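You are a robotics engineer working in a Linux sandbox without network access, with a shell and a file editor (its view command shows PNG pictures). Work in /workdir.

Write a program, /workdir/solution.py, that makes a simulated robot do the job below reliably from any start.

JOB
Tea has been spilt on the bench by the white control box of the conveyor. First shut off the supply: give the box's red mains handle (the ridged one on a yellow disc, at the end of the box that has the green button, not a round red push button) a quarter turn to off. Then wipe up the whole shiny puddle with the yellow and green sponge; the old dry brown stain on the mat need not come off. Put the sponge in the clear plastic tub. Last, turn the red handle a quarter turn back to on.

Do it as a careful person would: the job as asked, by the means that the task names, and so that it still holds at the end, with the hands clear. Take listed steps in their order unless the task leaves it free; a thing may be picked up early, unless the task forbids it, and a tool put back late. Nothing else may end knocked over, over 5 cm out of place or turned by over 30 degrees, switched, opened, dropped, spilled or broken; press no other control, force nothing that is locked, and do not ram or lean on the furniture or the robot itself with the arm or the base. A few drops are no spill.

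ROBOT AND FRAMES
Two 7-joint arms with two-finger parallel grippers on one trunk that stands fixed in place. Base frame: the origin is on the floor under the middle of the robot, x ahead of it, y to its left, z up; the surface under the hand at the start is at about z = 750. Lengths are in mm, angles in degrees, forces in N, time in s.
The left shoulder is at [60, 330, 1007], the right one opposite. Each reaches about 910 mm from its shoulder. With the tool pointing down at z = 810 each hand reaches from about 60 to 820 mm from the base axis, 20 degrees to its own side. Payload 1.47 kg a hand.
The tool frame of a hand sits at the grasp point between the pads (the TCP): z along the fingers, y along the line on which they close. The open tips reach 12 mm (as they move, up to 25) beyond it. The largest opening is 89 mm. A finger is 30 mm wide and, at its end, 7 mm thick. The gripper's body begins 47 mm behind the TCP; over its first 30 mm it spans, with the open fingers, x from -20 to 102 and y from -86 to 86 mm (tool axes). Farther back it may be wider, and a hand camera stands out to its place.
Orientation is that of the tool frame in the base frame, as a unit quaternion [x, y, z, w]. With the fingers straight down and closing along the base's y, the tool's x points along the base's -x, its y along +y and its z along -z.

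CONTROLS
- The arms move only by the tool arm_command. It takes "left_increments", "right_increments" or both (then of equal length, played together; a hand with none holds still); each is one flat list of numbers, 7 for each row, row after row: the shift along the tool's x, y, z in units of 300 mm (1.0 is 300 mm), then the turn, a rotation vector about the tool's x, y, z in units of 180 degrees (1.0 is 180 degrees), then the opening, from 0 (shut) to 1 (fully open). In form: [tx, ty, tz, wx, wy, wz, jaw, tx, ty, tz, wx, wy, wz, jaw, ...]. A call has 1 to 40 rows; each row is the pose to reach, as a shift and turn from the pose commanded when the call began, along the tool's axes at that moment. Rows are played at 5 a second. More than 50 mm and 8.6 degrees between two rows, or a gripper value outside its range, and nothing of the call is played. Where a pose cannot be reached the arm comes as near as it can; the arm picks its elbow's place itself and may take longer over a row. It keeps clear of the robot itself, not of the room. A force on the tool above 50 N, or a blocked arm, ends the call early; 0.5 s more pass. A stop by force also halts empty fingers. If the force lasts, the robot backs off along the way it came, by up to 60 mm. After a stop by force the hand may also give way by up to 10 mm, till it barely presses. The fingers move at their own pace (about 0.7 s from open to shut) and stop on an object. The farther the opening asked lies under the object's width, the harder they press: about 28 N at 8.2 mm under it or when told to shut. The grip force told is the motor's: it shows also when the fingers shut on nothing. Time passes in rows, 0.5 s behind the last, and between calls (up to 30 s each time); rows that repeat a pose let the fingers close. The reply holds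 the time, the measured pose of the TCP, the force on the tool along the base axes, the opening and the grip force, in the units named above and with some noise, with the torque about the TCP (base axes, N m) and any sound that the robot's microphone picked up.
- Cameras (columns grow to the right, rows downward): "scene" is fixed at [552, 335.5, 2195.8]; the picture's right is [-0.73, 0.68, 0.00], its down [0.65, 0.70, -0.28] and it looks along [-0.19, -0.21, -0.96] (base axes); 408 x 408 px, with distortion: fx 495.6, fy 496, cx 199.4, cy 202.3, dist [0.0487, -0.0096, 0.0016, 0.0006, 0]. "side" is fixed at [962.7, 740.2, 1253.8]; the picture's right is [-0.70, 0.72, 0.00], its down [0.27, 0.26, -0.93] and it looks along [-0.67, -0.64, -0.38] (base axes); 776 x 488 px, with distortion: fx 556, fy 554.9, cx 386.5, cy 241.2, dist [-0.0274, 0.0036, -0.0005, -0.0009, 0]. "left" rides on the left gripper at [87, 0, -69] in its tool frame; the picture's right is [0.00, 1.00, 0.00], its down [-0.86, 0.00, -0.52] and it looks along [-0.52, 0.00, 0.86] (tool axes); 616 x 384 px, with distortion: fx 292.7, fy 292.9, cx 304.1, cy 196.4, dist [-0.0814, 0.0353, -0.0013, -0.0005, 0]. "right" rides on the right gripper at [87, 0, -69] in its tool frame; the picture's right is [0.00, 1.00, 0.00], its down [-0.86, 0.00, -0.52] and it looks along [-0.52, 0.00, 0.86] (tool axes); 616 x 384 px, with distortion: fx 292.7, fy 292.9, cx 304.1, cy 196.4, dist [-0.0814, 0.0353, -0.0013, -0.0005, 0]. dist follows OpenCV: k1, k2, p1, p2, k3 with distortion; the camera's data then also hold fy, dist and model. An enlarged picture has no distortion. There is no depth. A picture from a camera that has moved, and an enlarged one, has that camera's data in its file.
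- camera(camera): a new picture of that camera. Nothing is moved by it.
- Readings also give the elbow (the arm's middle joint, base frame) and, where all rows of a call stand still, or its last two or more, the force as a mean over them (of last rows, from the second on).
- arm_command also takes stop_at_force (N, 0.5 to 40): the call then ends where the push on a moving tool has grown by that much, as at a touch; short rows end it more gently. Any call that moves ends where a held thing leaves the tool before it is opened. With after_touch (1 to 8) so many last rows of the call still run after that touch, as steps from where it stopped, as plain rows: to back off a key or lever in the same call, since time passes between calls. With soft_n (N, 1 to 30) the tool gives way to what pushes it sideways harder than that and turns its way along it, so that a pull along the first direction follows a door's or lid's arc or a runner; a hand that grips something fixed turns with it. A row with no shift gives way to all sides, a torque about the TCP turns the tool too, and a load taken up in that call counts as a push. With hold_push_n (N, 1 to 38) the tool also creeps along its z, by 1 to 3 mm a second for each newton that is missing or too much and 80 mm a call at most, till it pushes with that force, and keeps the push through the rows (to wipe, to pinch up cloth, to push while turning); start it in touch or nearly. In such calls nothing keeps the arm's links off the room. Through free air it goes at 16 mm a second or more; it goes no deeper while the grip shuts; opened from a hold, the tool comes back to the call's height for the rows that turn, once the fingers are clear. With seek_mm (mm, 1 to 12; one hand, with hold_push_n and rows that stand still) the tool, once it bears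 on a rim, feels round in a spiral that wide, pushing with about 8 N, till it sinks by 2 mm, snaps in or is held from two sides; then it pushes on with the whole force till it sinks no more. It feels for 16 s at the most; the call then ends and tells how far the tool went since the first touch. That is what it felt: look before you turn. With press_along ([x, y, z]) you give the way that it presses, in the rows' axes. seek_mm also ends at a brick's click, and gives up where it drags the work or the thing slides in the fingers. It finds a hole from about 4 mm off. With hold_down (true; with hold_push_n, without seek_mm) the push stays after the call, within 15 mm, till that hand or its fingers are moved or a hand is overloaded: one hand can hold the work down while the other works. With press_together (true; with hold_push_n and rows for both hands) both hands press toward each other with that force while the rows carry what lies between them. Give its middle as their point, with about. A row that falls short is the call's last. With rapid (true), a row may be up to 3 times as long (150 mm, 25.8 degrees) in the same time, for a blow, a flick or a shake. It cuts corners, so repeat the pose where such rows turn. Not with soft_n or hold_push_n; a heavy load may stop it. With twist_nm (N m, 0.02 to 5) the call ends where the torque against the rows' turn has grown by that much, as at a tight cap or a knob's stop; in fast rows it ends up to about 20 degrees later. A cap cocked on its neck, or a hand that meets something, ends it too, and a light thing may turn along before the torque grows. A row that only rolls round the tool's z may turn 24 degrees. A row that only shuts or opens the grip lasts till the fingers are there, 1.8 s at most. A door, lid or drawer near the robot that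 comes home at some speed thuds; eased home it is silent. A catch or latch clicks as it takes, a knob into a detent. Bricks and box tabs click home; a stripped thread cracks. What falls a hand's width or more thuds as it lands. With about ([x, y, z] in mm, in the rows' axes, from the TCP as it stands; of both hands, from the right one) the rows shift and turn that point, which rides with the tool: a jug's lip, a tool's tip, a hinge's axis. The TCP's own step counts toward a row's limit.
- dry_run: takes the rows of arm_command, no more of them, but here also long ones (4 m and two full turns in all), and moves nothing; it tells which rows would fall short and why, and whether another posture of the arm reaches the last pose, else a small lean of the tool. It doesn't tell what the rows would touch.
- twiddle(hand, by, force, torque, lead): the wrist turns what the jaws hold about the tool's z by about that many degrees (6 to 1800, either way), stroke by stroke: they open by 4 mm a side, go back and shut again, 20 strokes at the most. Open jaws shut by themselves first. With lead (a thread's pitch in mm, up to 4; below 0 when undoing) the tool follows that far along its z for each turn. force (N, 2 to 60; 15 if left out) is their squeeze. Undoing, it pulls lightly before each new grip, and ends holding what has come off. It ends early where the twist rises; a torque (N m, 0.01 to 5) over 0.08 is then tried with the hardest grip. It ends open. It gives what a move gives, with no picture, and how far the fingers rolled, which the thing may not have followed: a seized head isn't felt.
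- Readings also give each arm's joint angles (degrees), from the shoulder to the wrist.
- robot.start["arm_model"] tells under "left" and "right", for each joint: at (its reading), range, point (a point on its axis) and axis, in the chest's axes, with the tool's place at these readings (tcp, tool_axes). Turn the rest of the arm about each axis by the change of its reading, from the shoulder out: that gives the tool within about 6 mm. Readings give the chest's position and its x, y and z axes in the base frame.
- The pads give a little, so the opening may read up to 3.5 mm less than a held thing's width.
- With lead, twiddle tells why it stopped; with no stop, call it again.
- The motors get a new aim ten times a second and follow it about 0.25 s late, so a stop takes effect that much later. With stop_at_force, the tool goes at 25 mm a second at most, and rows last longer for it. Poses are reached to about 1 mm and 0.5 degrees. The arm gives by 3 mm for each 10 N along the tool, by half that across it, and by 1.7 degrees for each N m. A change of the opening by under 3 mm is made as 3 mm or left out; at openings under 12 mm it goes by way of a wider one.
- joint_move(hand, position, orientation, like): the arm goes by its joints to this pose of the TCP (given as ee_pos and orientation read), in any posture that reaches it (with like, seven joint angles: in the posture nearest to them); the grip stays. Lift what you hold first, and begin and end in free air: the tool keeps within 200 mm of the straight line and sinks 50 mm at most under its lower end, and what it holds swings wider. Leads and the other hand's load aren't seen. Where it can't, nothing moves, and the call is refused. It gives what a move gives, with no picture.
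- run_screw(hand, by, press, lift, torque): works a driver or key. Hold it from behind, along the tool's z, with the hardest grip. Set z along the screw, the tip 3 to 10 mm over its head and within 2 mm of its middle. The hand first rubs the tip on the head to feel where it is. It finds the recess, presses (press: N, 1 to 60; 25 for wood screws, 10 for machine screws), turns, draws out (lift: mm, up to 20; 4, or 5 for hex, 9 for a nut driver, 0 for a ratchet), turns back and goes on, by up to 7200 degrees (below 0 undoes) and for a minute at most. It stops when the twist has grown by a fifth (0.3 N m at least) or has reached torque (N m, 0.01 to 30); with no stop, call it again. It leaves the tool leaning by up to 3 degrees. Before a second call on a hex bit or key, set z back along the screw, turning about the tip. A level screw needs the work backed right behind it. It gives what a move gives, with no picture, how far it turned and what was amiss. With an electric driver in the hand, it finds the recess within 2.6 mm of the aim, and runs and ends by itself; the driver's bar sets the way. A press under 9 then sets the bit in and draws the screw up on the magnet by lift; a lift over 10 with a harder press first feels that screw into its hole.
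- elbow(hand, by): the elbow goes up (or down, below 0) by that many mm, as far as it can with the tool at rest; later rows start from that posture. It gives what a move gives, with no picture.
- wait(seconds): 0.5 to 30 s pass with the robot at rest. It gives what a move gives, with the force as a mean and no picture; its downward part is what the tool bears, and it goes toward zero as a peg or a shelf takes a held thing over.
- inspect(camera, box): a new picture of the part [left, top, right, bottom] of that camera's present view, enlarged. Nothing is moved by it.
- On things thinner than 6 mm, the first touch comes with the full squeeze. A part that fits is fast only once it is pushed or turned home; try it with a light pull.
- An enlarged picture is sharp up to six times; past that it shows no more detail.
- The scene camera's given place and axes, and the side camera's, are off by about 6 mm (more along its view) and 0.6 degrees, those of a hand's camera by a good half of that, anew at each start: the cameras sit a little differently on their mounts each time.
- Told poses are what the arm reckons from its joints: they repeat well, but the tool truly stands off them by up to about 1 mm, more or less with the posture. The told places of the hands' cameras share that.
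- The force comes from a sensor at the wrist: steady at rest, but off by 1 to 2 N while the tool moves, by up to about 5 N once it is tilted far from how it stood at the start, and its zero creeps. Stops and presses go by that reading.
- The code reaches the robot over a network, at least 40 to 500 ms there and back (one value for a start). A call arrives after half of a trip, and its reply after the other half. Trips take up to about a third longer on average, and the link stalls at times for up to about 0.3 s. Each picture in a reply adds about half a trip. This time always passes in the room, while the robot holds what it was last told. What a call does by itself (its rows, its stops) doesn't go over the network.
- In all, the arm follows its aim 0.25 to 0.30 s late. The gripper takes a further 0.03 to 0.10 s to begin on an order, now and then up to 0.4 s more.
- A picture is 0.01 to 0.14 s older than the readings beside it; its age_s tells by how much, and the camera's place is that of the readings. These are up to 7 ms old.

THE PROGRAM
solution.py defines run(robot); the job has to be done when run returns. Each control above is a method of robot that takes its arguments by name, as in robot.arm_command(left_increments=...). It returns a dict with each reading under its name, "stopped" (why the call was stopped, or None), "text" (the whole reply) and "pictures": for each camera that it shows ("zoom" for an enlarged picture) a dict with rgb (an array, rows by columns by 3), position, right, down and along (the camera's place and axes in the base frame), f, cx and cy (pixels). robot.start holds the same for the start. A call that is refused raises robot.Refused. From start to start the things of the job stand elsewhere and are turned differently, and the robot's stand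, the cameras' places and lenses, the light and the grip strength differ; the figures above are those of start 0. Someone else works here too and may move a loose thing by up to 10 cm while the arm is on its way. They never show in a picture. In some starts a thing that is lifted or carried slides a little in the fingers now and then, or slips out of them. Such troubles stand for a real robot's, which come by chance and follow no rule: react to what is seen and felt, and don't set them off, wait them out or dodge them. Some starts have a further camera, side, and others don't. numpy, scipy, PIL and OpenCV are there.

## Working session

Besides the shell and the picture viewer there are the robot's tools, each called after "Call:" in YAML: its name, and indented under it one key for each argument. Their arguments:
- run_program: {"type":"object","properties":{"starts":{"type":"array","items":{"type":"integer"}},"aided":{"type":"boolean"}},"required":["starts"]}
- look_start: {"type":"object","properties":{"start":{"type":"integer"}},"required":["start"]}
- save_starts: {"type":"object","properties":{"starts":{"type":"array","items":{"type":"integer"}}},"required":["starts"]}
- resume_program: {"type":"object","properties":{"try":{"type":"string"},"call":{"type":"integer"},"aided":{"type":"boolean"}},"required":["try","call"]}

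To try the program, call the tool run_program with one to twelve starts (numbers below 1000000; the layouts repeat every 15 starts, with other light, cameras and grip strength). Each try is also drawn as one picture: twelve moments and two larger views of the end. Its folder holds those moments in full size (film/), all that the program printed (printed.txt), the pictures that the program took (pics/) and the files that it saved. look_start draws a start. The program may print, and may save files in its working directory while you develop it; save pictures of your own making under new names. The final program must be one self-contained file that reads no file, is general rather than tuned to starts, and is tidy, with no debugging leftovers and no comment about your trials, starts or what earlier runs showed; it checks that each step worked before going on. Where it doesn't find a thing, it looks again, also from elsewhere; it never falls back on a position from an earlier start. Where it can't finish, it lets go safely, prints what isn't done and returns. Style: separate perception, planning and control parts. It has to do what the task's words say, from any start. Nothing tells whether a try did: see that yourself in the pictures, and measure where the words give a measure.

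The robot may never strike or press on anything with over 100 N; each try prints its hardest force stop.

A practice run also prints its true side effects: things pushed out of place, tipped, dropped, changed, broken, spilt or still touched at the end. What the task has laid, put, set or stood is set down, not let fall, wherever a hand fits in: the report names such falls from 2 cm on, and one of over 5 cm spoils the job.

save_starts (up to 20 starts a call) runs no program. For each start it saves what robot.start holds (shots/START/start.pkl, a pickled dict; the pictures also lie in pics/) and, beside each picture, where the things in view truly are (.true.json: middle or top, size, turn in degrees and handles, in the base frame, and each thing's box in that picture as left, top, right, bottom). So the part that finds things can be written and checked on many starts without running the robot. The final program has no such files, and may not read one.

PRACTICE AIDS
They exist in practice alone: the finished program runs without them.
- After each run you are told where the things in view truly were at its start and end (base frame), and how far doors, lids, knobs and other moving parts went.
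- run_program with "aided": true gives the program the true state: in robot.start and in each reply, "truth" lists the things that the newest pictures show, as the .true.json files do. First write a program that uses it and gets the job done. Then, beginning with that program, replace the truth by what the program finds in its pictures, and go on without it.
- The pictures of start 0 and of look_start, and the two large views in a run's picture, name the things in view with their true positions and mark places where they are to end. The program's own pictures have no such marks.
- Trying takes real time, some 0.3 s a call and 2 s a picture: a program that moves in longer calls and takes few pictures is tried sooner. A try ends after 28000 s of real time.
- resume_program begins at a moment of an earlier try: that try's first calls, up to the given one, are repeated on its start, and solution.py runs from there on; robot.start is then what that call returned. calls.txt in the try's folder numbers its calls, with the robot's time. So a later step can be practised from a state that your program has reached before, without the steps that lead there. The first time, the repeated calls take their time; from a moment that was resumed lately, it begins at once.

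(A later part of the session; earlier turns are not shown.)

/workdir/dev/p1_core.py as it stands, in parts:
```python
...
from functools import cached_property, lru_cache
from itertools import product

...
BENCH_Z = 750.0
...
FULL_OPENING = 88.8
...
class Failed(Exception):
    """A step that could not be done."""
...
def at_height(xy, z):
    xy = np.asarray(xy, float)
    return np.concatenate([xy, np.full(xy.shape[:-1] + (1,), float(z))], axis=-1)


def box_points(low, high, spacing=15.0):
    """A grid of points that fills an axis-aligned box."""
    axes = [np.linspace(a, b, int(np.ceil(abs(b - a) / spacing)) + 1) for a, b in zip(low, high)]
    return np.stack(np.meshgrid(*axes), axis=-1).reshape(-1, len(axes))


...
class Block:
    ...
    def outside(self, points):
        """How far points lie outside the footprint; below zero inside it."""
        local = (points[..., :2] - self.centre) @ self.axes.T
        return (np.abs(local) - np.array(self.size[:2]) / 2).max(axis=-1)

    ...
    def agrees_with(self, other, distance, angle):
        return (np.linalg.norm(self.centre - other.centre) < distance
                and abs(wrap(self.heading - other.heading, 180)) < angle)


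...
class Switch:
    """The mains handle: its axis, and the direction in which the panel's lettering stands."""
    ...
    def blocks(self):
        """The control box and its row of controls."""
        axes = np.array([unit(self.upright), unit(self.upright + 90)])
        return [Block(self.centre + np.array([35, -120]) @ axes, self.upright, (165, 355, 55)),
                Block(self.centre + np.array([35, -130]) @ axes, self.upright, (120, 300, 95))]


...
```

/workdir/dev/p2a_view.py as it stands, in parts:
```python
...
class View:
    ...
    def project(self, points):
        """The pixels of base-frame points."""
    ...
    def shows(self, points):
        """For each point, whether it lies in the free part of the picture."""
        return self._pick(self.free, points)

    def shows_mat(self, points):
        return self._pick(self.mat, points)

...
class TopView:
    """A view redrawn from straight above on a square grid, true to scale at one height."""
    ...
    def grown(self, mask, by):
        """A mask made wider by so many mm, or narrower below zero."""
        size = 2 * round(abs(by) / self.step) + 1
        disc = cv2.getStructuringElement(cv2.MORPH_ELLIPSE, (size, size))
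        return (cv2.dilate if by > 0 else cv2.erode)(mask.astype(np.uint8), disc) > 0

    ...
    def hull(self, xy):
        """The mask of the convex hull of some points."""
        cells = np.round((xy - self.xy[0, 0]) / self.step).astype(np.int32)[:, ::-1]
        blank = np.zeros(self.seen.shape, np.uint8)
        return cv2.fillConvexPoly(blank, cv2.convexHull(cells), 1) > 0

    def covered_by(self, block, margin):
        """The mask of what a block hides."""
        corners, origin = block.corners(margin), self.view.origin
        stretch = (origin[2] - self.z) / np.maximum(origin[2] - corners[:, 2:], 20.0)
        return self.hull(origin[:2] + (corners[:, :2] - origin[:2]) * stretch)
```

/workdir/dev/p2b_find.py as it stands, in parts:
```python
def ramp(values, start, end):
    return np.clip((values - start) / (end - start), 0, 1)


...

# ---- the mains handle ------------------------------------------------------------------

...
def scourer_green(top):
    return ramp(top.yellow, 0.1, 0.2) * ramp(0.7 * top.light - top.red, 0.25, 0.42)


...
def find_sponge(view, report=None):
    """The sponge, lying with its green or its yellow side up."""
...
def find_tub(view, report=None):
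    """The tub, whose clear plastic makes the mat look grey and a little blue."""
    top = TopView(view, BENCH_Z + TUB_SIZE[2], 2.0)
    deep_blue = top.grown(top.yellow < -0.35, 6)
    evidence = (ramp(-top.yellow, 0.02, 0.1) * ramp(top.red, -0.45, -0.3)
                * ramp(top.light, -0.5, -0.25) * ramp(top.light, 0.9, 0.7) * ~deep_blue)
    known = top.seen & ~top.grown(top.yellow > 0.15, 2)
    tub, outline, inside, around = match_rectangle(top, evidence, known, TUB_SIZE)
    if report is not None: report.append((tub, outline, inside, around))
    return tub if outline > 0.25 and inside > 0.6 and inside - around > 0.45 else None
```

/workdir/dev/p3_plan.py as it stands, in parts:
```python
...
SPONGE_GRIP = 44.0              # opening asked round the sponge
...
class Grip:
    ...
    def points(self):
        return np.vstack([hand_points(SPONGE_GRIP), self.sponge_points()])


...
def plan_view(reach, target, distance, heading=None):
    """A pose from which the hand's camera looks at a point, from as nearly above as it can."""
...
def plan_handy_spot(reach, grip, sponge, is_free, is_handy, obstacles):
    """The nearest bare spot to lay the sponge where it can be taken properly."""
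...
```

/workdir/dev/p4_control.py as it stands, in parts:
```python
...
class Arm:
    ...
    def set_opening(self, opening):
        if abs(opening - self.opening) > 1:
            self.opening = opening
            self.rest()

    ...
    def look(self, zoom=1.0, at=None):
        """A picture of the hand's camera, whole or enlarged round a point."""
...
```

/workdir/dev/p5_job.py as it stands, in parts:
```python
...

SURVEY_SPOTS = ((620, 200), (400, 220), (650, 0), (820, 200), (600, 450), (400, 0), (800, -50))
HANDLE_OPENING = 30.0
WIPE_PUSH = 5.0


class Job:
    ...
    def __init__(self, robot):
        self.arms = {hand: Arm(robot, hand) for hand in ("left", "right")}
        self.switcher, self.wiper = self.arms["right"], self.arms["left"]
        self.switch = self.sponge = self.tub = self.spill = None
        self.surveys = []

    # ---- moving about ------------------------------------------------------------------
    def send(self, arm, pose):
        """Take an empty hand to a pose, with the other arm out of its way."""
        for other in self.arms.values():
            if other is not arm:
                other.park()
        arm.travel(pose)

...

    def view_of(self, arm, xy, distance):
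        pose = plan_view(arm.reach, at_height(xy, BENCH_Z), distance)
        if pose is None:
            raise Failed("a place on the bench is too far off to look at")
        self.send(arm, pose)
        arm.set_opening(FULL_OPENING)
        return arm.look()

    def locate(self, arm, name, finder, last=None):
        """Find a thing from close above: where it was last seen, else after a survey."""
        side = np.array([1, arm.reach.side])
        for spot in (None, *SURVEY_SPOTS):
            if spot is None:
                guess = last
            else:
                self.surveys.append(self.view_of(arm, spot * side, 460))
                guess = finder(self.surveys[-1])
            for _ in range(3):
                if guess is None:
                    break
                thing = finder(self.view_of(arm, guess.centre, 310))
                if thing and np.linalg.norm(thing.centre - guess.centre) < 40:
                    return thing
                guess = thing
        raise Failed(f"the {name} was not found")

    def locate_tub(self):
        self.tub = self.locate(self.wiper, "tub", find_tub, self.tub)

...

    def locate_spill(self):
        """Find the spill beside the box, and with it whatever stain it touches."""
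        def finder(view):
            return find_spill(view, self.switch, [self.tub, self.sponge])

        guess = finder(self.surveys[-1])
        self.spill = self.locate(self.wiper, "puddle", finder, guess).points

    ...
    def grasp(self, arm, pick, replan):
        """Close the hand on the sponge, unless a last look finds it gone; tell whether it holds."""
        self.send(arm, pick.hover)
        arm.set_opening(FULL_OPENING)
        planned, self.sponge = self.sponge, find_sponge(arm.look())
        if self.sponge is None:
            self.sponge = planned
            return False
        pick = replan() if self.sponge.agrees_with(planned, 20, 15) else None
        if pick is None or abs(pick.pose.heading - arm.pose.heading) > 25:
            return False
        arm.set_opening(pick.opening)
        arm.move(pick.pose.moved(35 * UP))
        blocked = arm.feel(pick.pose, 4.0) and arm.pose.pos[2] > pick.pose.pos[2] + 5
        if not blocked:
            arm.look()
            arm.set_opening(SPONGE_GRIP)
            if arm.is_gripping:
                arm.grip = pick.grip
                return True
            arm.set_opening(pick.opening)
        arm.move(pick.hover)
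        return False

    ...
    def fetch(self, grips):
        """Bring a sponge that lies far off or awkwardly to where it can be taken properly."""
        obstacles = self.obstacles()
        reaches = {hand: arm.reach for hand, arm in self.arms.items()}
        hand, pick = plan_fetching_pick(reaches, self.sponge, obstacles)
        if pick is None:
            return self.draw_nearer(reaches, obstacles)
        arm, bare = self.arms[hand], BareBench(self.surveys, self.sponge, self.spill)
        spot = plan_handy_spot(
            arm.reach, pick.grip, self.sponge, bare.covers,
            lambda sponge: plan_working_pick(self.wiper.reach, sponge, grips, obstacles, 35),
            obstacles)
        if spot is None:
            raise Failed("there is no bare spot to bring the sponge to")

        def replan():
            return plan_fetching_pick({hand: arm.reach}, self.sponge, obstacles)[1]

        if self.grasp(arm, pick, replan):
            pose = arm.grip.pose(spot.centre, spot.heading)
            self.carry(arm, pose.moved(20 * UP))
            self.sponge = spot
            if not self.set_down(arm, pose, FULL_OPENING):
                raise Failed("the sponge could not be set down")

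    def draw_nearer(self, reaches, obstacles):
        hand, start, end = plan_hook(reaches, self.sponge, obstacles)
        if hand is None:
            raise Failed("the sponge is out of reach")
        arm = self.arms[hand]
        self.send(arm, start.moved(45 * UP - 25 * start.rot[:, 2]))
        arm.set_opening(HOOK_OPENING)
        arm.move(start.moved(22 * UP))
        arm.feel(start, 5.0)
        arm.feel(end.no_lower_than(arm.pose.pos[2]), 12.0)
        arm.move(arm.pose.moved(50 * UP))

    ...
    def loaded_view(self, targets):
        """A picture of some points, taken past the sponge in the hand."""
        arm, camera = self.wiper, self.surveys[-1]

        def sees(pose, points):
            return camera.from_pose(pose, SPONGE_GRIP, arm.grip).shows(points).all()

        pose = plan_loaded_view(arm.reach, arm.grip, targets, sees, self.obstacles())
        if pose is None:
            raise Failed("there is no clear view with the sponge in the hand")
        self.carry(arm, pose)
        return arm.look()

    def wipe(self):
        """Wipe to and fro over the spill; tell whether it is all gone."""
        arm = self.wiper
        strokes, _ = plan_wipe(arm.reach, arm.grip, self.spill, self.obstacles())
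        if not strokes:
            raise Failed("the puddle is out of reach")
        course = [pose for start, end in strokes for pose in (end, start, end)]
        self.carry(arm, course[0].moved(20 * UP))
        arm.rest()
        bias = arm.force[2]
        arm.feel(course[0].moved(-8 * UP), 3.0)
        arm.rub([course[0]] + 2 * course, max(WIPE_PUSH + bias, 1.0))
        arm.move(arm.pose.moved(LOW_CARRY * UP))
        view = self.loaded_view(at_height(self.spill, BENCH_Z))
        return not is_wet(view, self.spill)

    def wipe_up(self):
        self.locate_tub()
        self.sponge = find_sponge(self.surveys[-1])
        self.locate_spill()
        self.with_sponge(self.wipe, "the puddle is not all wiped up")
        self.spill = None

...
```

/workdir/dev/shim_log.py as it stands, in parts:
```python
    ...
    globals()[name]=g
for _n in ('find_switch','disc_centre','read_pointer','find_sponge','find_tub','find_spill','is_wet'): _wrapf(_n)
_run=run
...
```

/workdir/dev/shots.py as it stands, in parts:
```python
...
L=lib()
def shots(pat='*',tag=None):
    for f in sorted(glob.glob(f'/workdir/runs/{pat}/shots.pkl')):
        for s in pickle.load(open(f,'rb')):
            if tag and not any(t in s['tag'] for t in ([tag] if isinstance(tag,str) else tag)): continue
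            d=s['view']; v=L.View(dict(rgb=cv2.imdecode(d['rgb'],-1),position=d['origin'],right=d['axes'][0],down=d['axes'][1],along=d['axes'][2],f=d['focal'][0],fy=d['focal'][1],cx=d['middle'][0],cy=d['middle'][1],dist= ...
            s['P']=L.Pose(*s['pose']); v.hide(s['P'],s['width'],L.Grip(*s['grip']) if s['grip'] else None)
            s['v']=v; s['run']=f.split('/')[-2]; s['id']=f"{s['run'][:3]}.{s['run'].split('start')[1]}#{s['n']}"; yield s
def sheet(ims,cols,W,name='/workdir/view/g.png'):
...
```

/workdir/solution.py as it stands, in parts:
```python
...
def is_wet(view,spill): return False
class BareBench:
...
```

View /workdir/view/g.png

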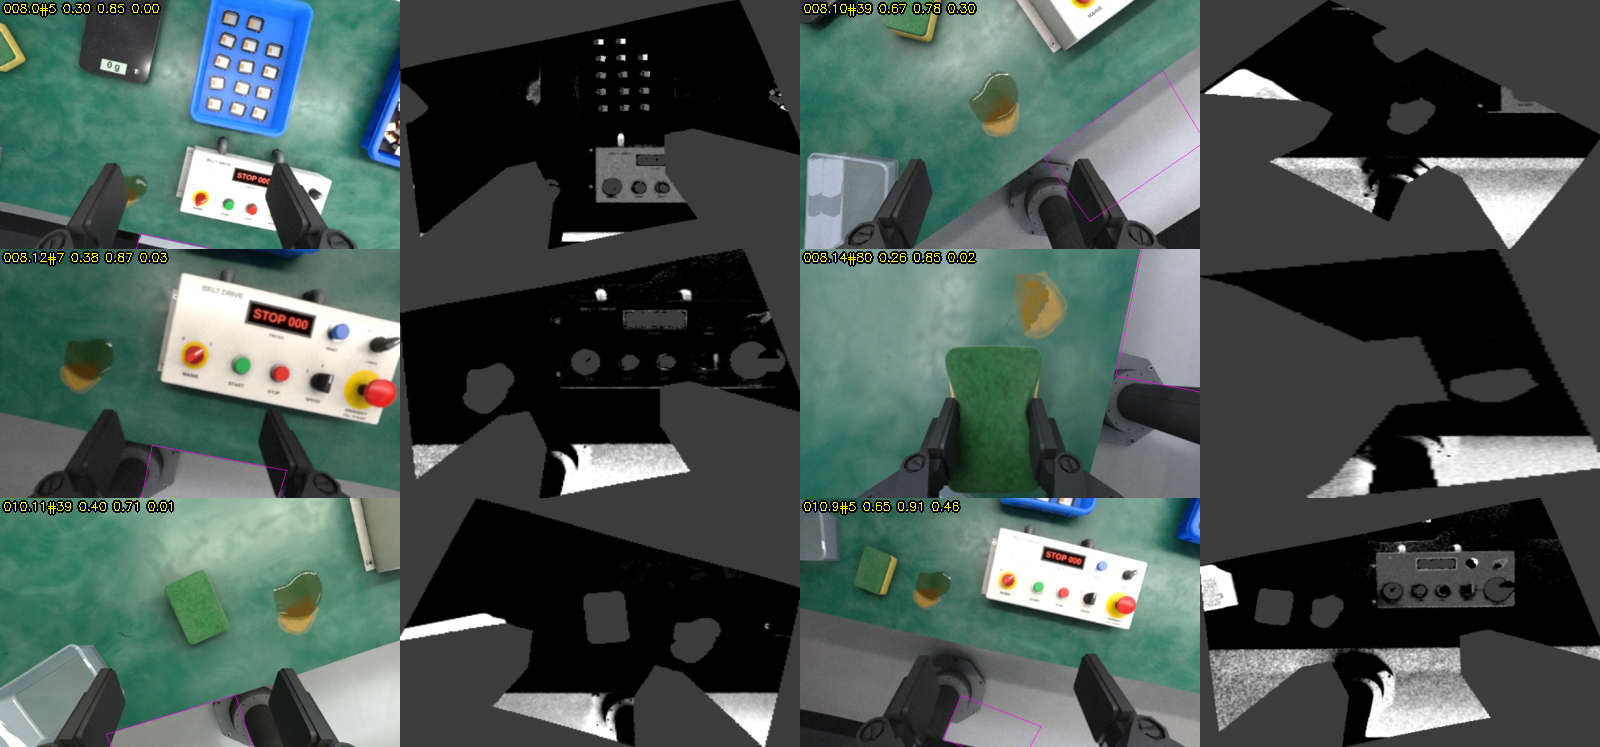

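```bash
cd /workdir/dev; python - <<'E'
p='p2a_view.py'; s=open(p).read()
s=s.replace('''    def covered_by(self''','''    def bench(self):
        """The mask of the mat, with what stands on it."""
        mat = self.grown(self.view.shows_mat(at_height(self.xy, self.z)), -4)
        patches = self.patches(mat, 400)
        return self.grown(self.hull(self.xy[np.any(patches, axis=0)]), 8) if patches else mat

    def covered_by(self''')
open(p,'w').write(s)
p='p2b_find.py'; s=open(p).read()
s=s.replace("ramp(0.7 * top.light - top.red, 0.25, 0.42)","ramp(0.3 * top.light - top.red, 0.18, 0.34)")
s=s.replace("known = top.seen & ~top.grown(top.yellow > 0.15, 2)","known = top.seen & top.bench() & ~top.grown(top.yellow > 0.15, 2)")
s+='''# ---- the spill -------------------------------------------------------------------------

@dataclass(frozen=True)
class Spill:
    """Points that fill the puddle's outline, with whatever stain it touches."""
    points: np.ndarray

    @property
    def centre(self):
        return self.points.mean(axis=0)


def wet_mask(top):
    """Tea is yellower and darker than the mat around it; a stain is only yellower."""
    mat = top.view.shows_mat(at_height(top.xy, top.z)).astype(np.float32)
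    spread = 25 / top.step
    around = (cv2.GaussianBlur(top.light * mat, (0, 0), spread)
              / np.maximum(cv2.GaussianBlur(mat, (0, 0), spread), 1e-3))
    return top.grown(top.grown((top.yellow > 0.2) & (top.light < around - 0.22), -1.5), 1.5)


def find_spill(view, switch):
    """The largest wet patch on the mat near the control box."""
    top = TopView(view, BENCH_Z, 1.5)
    tinted = (top.yellow > 0.13) & top.bench() & (switch.blocks()[0].outside(top.xy) < 350)
    for block in (*switch.blocks(), find_sponge(view)):
        if block:
            tinted &= ~top.covered_by(block, 4)
    wet, green = wet_mask(top) & tinted, scourer_green(top) * (top.light > -0.2)
    joined = top.grown(top.grown(top.grown(tinted, -1.5), 10), -7)
    patches = [patch for patch in top.patches(joined, 600) if green[patch].mean() < 0.35]
    patch = max(patches, key=lambda patch: wet[patch].sum(), default=None)
    if patch is None or wet[patch].sum() * top.step ** 2 < 300:
        return None
    return Spill(top.xy[::2, ::2][top.hull(top.xy[patch])[::2, ::2]])


def wet_area(view, spill):
    """How many square millimetres of tea lie in and around the spill's outline."""
    top = TopView(view, BENCH_Z, 0.75, spill.mean(axis=0), 150)
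    return (wet_mask(top) & top.grown(top.hull(spill), 12)).sum() * top.step ** 2


'''
open(p,'w').write(s)
E
cat >> t_find.py <<'E'
if what=='spill':
    SP={}; ims=[]
    for s in shots(pat,tag=['view_of','loaded']):
        T=np.array(s['truth']['belt mains switch']['centre'][:2]); v=s['v']; sw=L.Switch(T,0); pc=T+[-47,178]
        P=pc+L.box_points((-45,-40),(45,40),5); vis=v.shows(L.at_height(P,750)).mean(); tag=s['tag'].split('>look')[0][-34:]
        if 'loaded' in s['tag']:
            print(s['id'],'after',L.wet_area(v,SP[s['run']])); continue
        if s['hand']=='right' and len(sys.argv)<4: continue
        r=L.find_spill(v,sw); wiped='stow' in s['tag']
        if 'locate_spill' in s['tag']:
            SP[s['run']]=r.points; print(s['id'],'close',r.centre-pc,np.ptp(r.points,axis=0),'wet',L.wet_area(v,r.points))
            im=v.rgb.copy(); cv2.polylines(im,[cv2.convexHull(v.project(L.at_height(r.points,750)).astype(np.int32))],True,(255,0,255),1); ims.append((im[90:270,210:400],s['id']))
        elif (r is None and vis>0.6 and not wiped) or (r is not None and (wiped or np.linalg.norm(r.centre-pc)>(12 if vis>.95 else 45))): print('  ??',s['id'],tag,'vis %.2f'%vis,r and r.centre-pc)
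    sheet(ims,9,190)
E
(python t_find.py sponge > /tmp/a.txt &  python t_find.py tub > /tmp/b.txt; wait); cat /tmp/a.txt; grep -v 'locate_handle\|locate_sponge' /tmp/b.txt; awk '$7>100' /tmp/b.txt;  python t_find.py spill '*' r
```

```text
0.6335333554202287
full views 135 d [2.67 5.78 9.18] ang [0.3  0.91 1.83] outl 0.7325 in [0.96 1.   1.  ] around [0.   0.05 0.11]
007.1#7 mains>locate_handle>locate>view_of k0 vis 0.30 d 18.3 ang 88.9 outl 0.41 in 1.00 ar 0.01 acc True
007.1#35 wipe_up>locate_tub>locate>view_of k0 vis 0.95 d 9.2 ang -0.5 outl 0.75 in 1.00 ar 0.00 acc True
008.14#5 mains>locate_handle>locate>view_of k0 vis 0.65 d 12.0 ang 0.3 outl 0.63 in 1.00 ar 0.00 acc True
008.6#5 mains>locate_handle>locate>view_of k0 vis 0.24 d 9.7 ang -1.0 outl 0.43 in 1.00 ar 0.01 acc True
010.11#5 mains>locate_handle>locate>view_of k0 vis 1.00 d 8.3 ang -0.1 outl 1.00 in 1.00 ar 0.04 acc True
010.11#7 mains>locate_handle>locate>view_of k1 vis 0.00 d 36.7 ang 0.4 outl 0.46 in 0.99 ar 0.00 acc True
010.16#7 mains>locate_handle>locate>view_of k0 vis 0.23 d 23.3 ang 88.6 outl 0.43 in 1.00 ar 0.01 acc True
010.3#35 wipe_up>locate_tub>locate>view_of k0 vis 0.66 d 9.6 ang 1.1 outl 0.67 in 1.00 ar 0.01 acc True
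010.5#33 wipe_up>locate_tub>locate>view_of k0 vis 0.98 d 9.2 ang 0.1 outl 0.98 in 1.00 ar 0.00 acc True
010.5#35 wipe_up>locate_tub>locate>view_of k0 vis 0.74 d 11.1 ang 1.0 outl 0.72 in 1.00 ar 0.00 acc True
010.9#5 mains>locate_handle>locate>view_of k0 vis 1.00 d 13.9 ang 0.7 outl 1.00 in 1.00 ar 0.01 acc True
010.9#7 mains>locate_handle>locate>view_of k0 vis 0.16 d 20.2 ang 0.4 outl 0.49 in 1.00 ar 0.04 acc True
strongest rejected wrong fits
   008.10#35 wipe_up>locate_tub>locate>view_of k0 vis 0.23 d 24.3 ang -89.7 outl 0.37 in 1.00 ar 0.00 acc False
   008.14#7 mains>locate_handle>locate>view_of k0 vis 0.17 d 18.5 ang -0.5 outl 0.34 in 1.00 ar 0.00 acc False
   008.6#35 wipe_up>locate_tub>locate>view_of k1 vis 0.00 d 221.8 ang 51.7 outl 0.60 in 0.75 ar 0.01 acc False
   008.6#7 mains>locate_handle>locate>view_of k1 vis 0.02 d 282.7 ang -41.1 outl 0.56 in 0.70 ar 0.00 acc False
   008.10#7 mains>locate_handle>locate>view_of k1 vis 0.23 d 235.7 ang 69.0 outl 0.58 in 0.69 ar 0.00 acc False
   008.14#7 mains>locate_handle>locate>view_of k1 vis 0.17 d 251.9 ang 82.6 outl 0.55 in 0.64 ar 0.00 acc False
0.3401582032442093
full views 62 d [2.4  4.16 9.72] ang [0.37 1.   1.83] outl 0.5942028985507246 in [0.62 0.72 0.93] around [0.01 0.04 0.05]
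007.1#37 ipe_up>locate_spill>locate>view_of k0 vis 0.01 d 533.2 ang 81.8 outl 0.33 in 0.64 ar 0.01 acc True
008.0#33 wipe_up>locate_tub>locate>view_of k0 vis 0.71 d 13.3 ang 0.5 outl 0.43 in 0.98 ar 0.02 acc True
008.0#37 ipe_up>locate_spill>locate>view_of k0 vis 0.00 d 573.4 ang 2.8 outl 0.33 in 0.79 ar 0.04 acc True
008.10#39 ipe_up>locate_spill>locate>view_of k0 vis 0.18 d 64.9 ang -82.7 outl 0.37 in 0.88 ar 0.02 acc True
008.12#38 ipe_up>locate_spill>locate>view_of k0 vis 0.16 d 17.2 ang -0.4 outl 0.44 in 0.89 ar 0.02 acc True
008.14#37 ipe_up>locate_spill>locate>view_of k0 vis 0.24 d 58.4 ang 88.8 outl 0.42 in 0.78 ar 0.02 acc True
008.6#37 ipe_up>locate_spill>locate>view_of k0 vis 0.12 d 89.5 ang 82.2 outl 0.43 in 0.73 ar 0.02 acc True
010.11#37 ipe_up>locate_spill>locate>view_of k0 vis 0.00 d 666.1 ang -13.1 outl 0.27 in 0.98 ar 0.01 acc True
010.12#37 ipe_up>locate_spill>locate>view_of k0 vis 0.16 d 16.5 ang -0.5 outl 0.43 in 0.89 ar 0.02 acc True
010.16#37 ipe_up>locate_spill>locate>view_of k0 vis 0.00 d 617.9 ang 81.7 outl 0.31 in 0.61 ar 0.00 acc True
010.5#37 ipe_up>locate_spill>locate>view_of k0 vis 0.44 d 40.2 ang -89.8 outl 0.29 in 0.87 ar 0.00 acc True
010.8#38 ipe_up>locate_spill>locate>view_of k0 vis 0.01 d 508.8 ang 73.1 outl 0.33 in 0.72 ar 0.01 acc True
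strongest rejected wrong fits
full views 62 d [2.4  4.16 9.72] ang [0.37 1.   1.83] outl 0.5942028985507246 in [0.62 0.72 0.93] around [0.01 0.04 0.05]
007.1#37 ipe_up>locate_spill>locate>view_of k0 vis 0.01 d 533.2 ang 81.8 outl 0.33 in 0.64 ar 0.01 acc True
008.0#5 mains>locate_handle>locate>view_of k0 vis 0.00 d 604.7 ang 3.7 outl 0.26 in 0.92 ar 0.00 acc True
008.0#7 mains>locate_handle>locate>view_of k0 vis 0.00 d 662.4 ang 3.2 outl 0.29 in 0.72 ar 0.00 acc True
008.0#37 ipe_up>locate_spill>locate>view_of k0 vis 0.00 d 573.4 ang 2.8 outl 0.33 in 0.79 ar 0.04 acc True
010.11#5 mains>locate_handle>locate>view_of k0 vis 0.00 d 357.7 ang -13.5 outl 0.33 in 0.84 ar 0.04 acc True
010.11#37 ipe_up>locate_spill>locate>view_of k0 vis 0.00 d 666.1 ang -13.1 outl 0.27 in 0.98 ar 0.01 acc True
010.16#37 ipe_up>locate_spill>locate>view_of k0 vis 0.00 d 617.9 ang 81.7 outl 0.31 in 0.61 ar 0.00 acc True
010.8#5 mains>locate_handle>locate>view_of k0 vis 0.00 d 312.9 ang 72.9 outl 0.33 in 0.68 ar 0.03 acc True
010.8#38 ipe_up>locate_spill>locate>view_of k0 vis 0.01 d 508.8 ang 73.1 outl 0.33 in 0.72 ar 0.01 acc True
   008.10#7 mains>locate_handle>locate>view_of k0 vis 0.00 d 664.8 ang -68.7 outl 0.28 in 0.16 ar 0.02 acc False
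   008.10#41 ponge>locate_sponge>locate>view_of k0 vis 0.00 d 350.1 ang 77.0 outl 0.34 in 0.00 ar 0.01 acc False
007.1#37 close [-4.7  4. ] [93. 87.] wet 3674.8125
007.1#68 after 0.0
008.0#37 close [-9.4  2.9] [90. 87.] wet 3685.5
008.0#68 after 0.0
008.10#39 close [-6.7 -0.8] [93. 87.] wet 3596.625
008.10#86 after 0.0
008.12#38 close [-6.8  3.3] [90. 87.] wet 3651.1875
008.13#37 close [-9.3 -0.2] [90. 87.] wet 3760.3125
008.13#85 after 0.0
008.14#37 close [-5.2  2.6] [90. 87.] wet 3638.25
008.14#80 after 0.0
008.4#39 close [-6.7  2.5] [99. 87.] wet 3999.9375
008.4#71 after 0.0
008.6#37 close [-4.4  2.9] [90. 84.] wet 3609.0
008.6#87 after 0.0
008.7#37 close [-4.7  2.5] [93. 87.] wet 3778.875
008.7#86 after 0.0
010.11#37 close [-10.4   3.8] [90. 90.] wet 3856.5
010.11#68 after 0.0
010.12#37 close [-6.8  3.3] [90. 87.] wet 3663.5625
010.16#37 close [-6.9  2.8] [93. 90.] wet 3808.6875
010.16#69 after 0.0
010.2#38 close [-7.4  2.3] [93. 87.] wet 3805.875
010.2#69 after 0.0
  ?? 010.3#33 wipe_up>locate_tub>locate>view_of vis 1.00 [-12.9   3.4]
010.3#37 close [-10.1   4.6] [93. 87.] wet 3720.375
010.3#68 after 0.0
010.5#37 close [-7.7  5.4] [93. 87.] wet 3733.3125
010.5#86 after 0.0
010.8#38 close [-5.7  1.6] [90. 84.] wet 3665.25
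010.8#70 after 0.0
010.9#37 close [-9.5  1.8] [93. 87.] wet 3646.125
  ?? 010.9#54 ponge>locate_sponge>locate>view_of vis 1.00 [-19.3   3.1]
010.9#84 after 0.0
```

View /workdir/view/g.png

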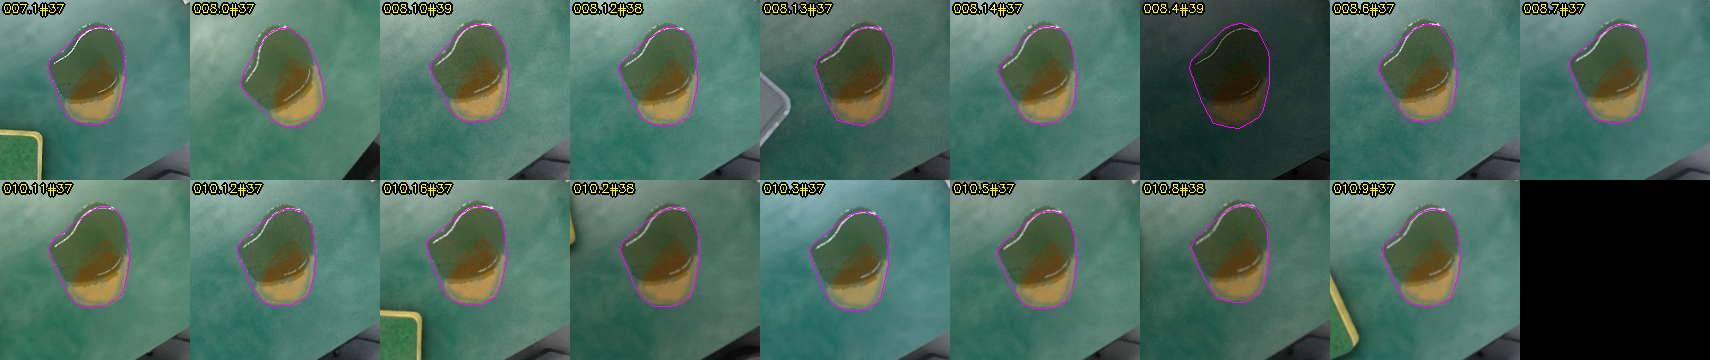

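```bash
cd /workdir/dev; python - <<'E'
p='p2a_view.py'; s=open(p).read()
s=s.replace("return self.grown(self.hull(self.xy[np.any(patches, axis=0)]), 8) if patches else mat","return self.hull(self.xy[np.any(patches, axis=0)]) if patches else mat")
open(p,'w').write(s)
p='p2b_find.py'; s=open(p).read()
s=s.replace("inside > 0.6 and inside - around > 0.45","inside - around > 0.4")
s=s.replace("    return Spill(top.xy[::2, ::2][top.hull(top.xy[patch])[::2, ::2]])","    outline = top.grown(top.hull(top.xy[patch]), 3)\n    return Spill(top.xy[::2, ::2][outline[::2, ::2]])")
s+='''def is_bare(views, points, sponge):
    """Whether every point has been seen to be free mat, or lies under the sponge."""
    bare = sponge.outside(points) < 15
    for view in views:
        bare |= view.shows_mat(at_height(points, BENCH_Z))
    return bare.all()


'''
open(p,'w').write(s)
p='p5_job.py'; s=open(p).read()
s=s.replace("SURVEY_SPOTS = ((620, 200), (400, 220), (650, 0), (820, 200), (600, 450), (400, 0), (800, -50))","SURVEY_SPOTS = ((640, 200), (420, 250), (820, 230), (650, 0), (620, 450), (400, 0), (800, -50))")
s=s.replace("WIPE_PUSH = 5.0\n","WIPE_PUSH = 5.0\nFEW_DROPS = 25.0                # square millimetres of tea that count as none\n")
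s=s.replace("        self.surveys = []\n","        self.views = []\n")
a=s.index("    def view_of("); b=s.index("    def locate_tub(")
s=s[:a]+'''    def view_of(self, arm, xy, distance):
        pose = plan_view(arm.reach, at_height(xy, BENCH_Z), distance)
        if pose is None:
            return None
        self.send(arm, pose)
        arm.set_opening(FULL_OPENING)
        self.views.append(arm.look())
        return self.views[-1]

    def locate(self, arm, name, finder, last=None):
        """Find a thing from close above, led by its last place, recent views or a survey."""
        surveys = (self.view_of(arm, np.multiply(spot, [1, arm.reach.side]), 460)
                   for spot in SURVEY_SPOTS)
        sightings = (finder(view) for view in chain(self.views[:-5:-1], surveys) if view)
        tried = []
        for guess in chain([last], sightings):
            while guess and all(np.linalg.norm(guess.centre - xy) > 30 for xy in tried):
                tried.append(guess.centre)
                view = self.view_of(arm, guess.centre, 310)
                guess = view and finder(view)
                if guess and np.linalg.norm(guess.centre - tried[-1]) < 40:
                    return guess
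        raise Failed(f"the {name} was not found")

'''+s[b:]
a=s.index("    def locate_spill("); b=s.index("    # ---- the mains handle")
s=s[:a]+'''    def locate_spill(self):
        spill = self.locate(self.wiper, "puddle", lambda view: find_spill(view, self.switch))
        self.spill = spill.points

'''+s[b:]
s=s.replace('''        if not blocked:
            arm.look()
            arm.set_opening(SPONGE_GRIP)''','''        between = None if blocked else find_sponge(arm.look())
        if between and between.agrees_with(self.sponge, 10, 10):
            arm.set_opening(SPONGE_GRIP)''')
s=s.replace('''        arm, bare = self.arms[hand], BareBench(self.surveys, self.sponge, self.spill)
        spot = plan_handy_spot(
            arm.reach, pick.grip, self.sponge, bare.covers,
''','''        arm = self.arms[hand]
        spot = plan_handy_spot(
            arm.reach, pick.grip, self.sponge,
            lambda points: is_bare(self.views, points, self.sponge),
''')
s=s.replace("arm, camera = self.wiper, self.surveys[-1]","arm, camera = self.wiper, self.views[-1]")
s=s.replace("return not is_wet(view, self.spill)","return wet_area(view, self.spill) < FEW_DROPS")
s=s.replace("        self.sponge = find_sponge(self.surveys[-1])\n","")
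open(p,'w').write(s)
p='p1_core.py'; s=open(p).read()
s=s.replace("from itertools import product","from itertools import chain, product")
open(p,'w').write(s)
p='shim_log.py'; s=open(p).read()
s=s.replace("'is_wet'","'wet_area'")
open(p,'w').write(s)
E
(python t_find.py spill > /tmp/a.txt &  python t_find.py tub > /tmp/b.txt; wait); grep '??' /tmp/a.txt; head -2 /tmp/b.txt; awk '$7>100' /tmp/b.txt; grep 'False' /tmp/b.txt
cat > /workdir/dev/build.sh <<'E'
#!/bin/bash
# build.sh [shim ...]
cd /workdir/dev; F="p1_core.py p2a_view.py p2b_find.py p3_plan.py p4_control.py p5_job.py"
for s in "$@"; do F="$F shim_$s.py"; done
cat $F > ../solution.py; cd ..; python -c "import solution"; wc -l solution.py
E
bash build.sh log
```

```text
  ?? 010.3#33 wipe_up>locate_tub>locate>view_of vis 1.00 [-12.9   3.6]
  ?? 010.9#52 >recover>locate_tub>locate>view_of vis 0.62 None
  ?? 010.9#54 ponge>locate_sponge>locate>view_of vis 1.00 [-19.1   2.9]
0.346022966504097
full views 62 d [2.38 4.16 9.74] ang [0.36 1.   1.98] outl 0.5838509316770186 in [0.62 0.72 0.93] around [0.   0.02 0.04]
full views 62 d [2.38 4.16 9.74] ang [0.36 1.   1.98] outl 0.5838509316770186 in [0.62 0.72 0.93] around [0.   0.02 0.04]
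010.11#37 ipe_up>locate_spill>locate>view_of k0 vis 0.00 d 666.1 ang -13.2 outl 0.25 in 0.97 ar 0.01 acc True
010.16#37 ipe_up>locate_spill>locate>view_of k0 vis 0.00 d 581.7 ang -8.4 outl 0.29 in 0.61 ar 0.00 acc True
   008.10#7 mains>locate_handle>locate>view_of k0 vis 0.00 d 664.5 ang -68.8 outl 0.27 in 0.02 ar 0.01 acc False
   008.0#39 ponge>locate_sponge>locate>view_of k0 vis 0.00 d 270.1 ang -30.5 outl 0.26 in 0.00 ar 0.00 acc False
   008.10#41 ponge>locate_sponge>locate>view_of k0 vis 0.00 d 350.1 ang 77.0 outl 0.33 in 0.00 ar 0.00 acc False
   008.10#7 mains>locate_handle>locate>view_of k0 vis 0.00 d 664.5 ang -68.8 outl 0.27 in 0.02 ar 0.01 acc False
   008.0#39 ponge>locate_sponge>locate>view_of k0 vis 0.00 d 270.1 ang -30.5 outl 0.26 in 0.00 ar 0.00 acc False
   008.10#41 ponge>locate_sponge>locate>view_of k0 vis 0.00 d 350.1 ang 77.0 outl 0.33 in 0.00 ar 0.00 acc False
1342 solution.py
```

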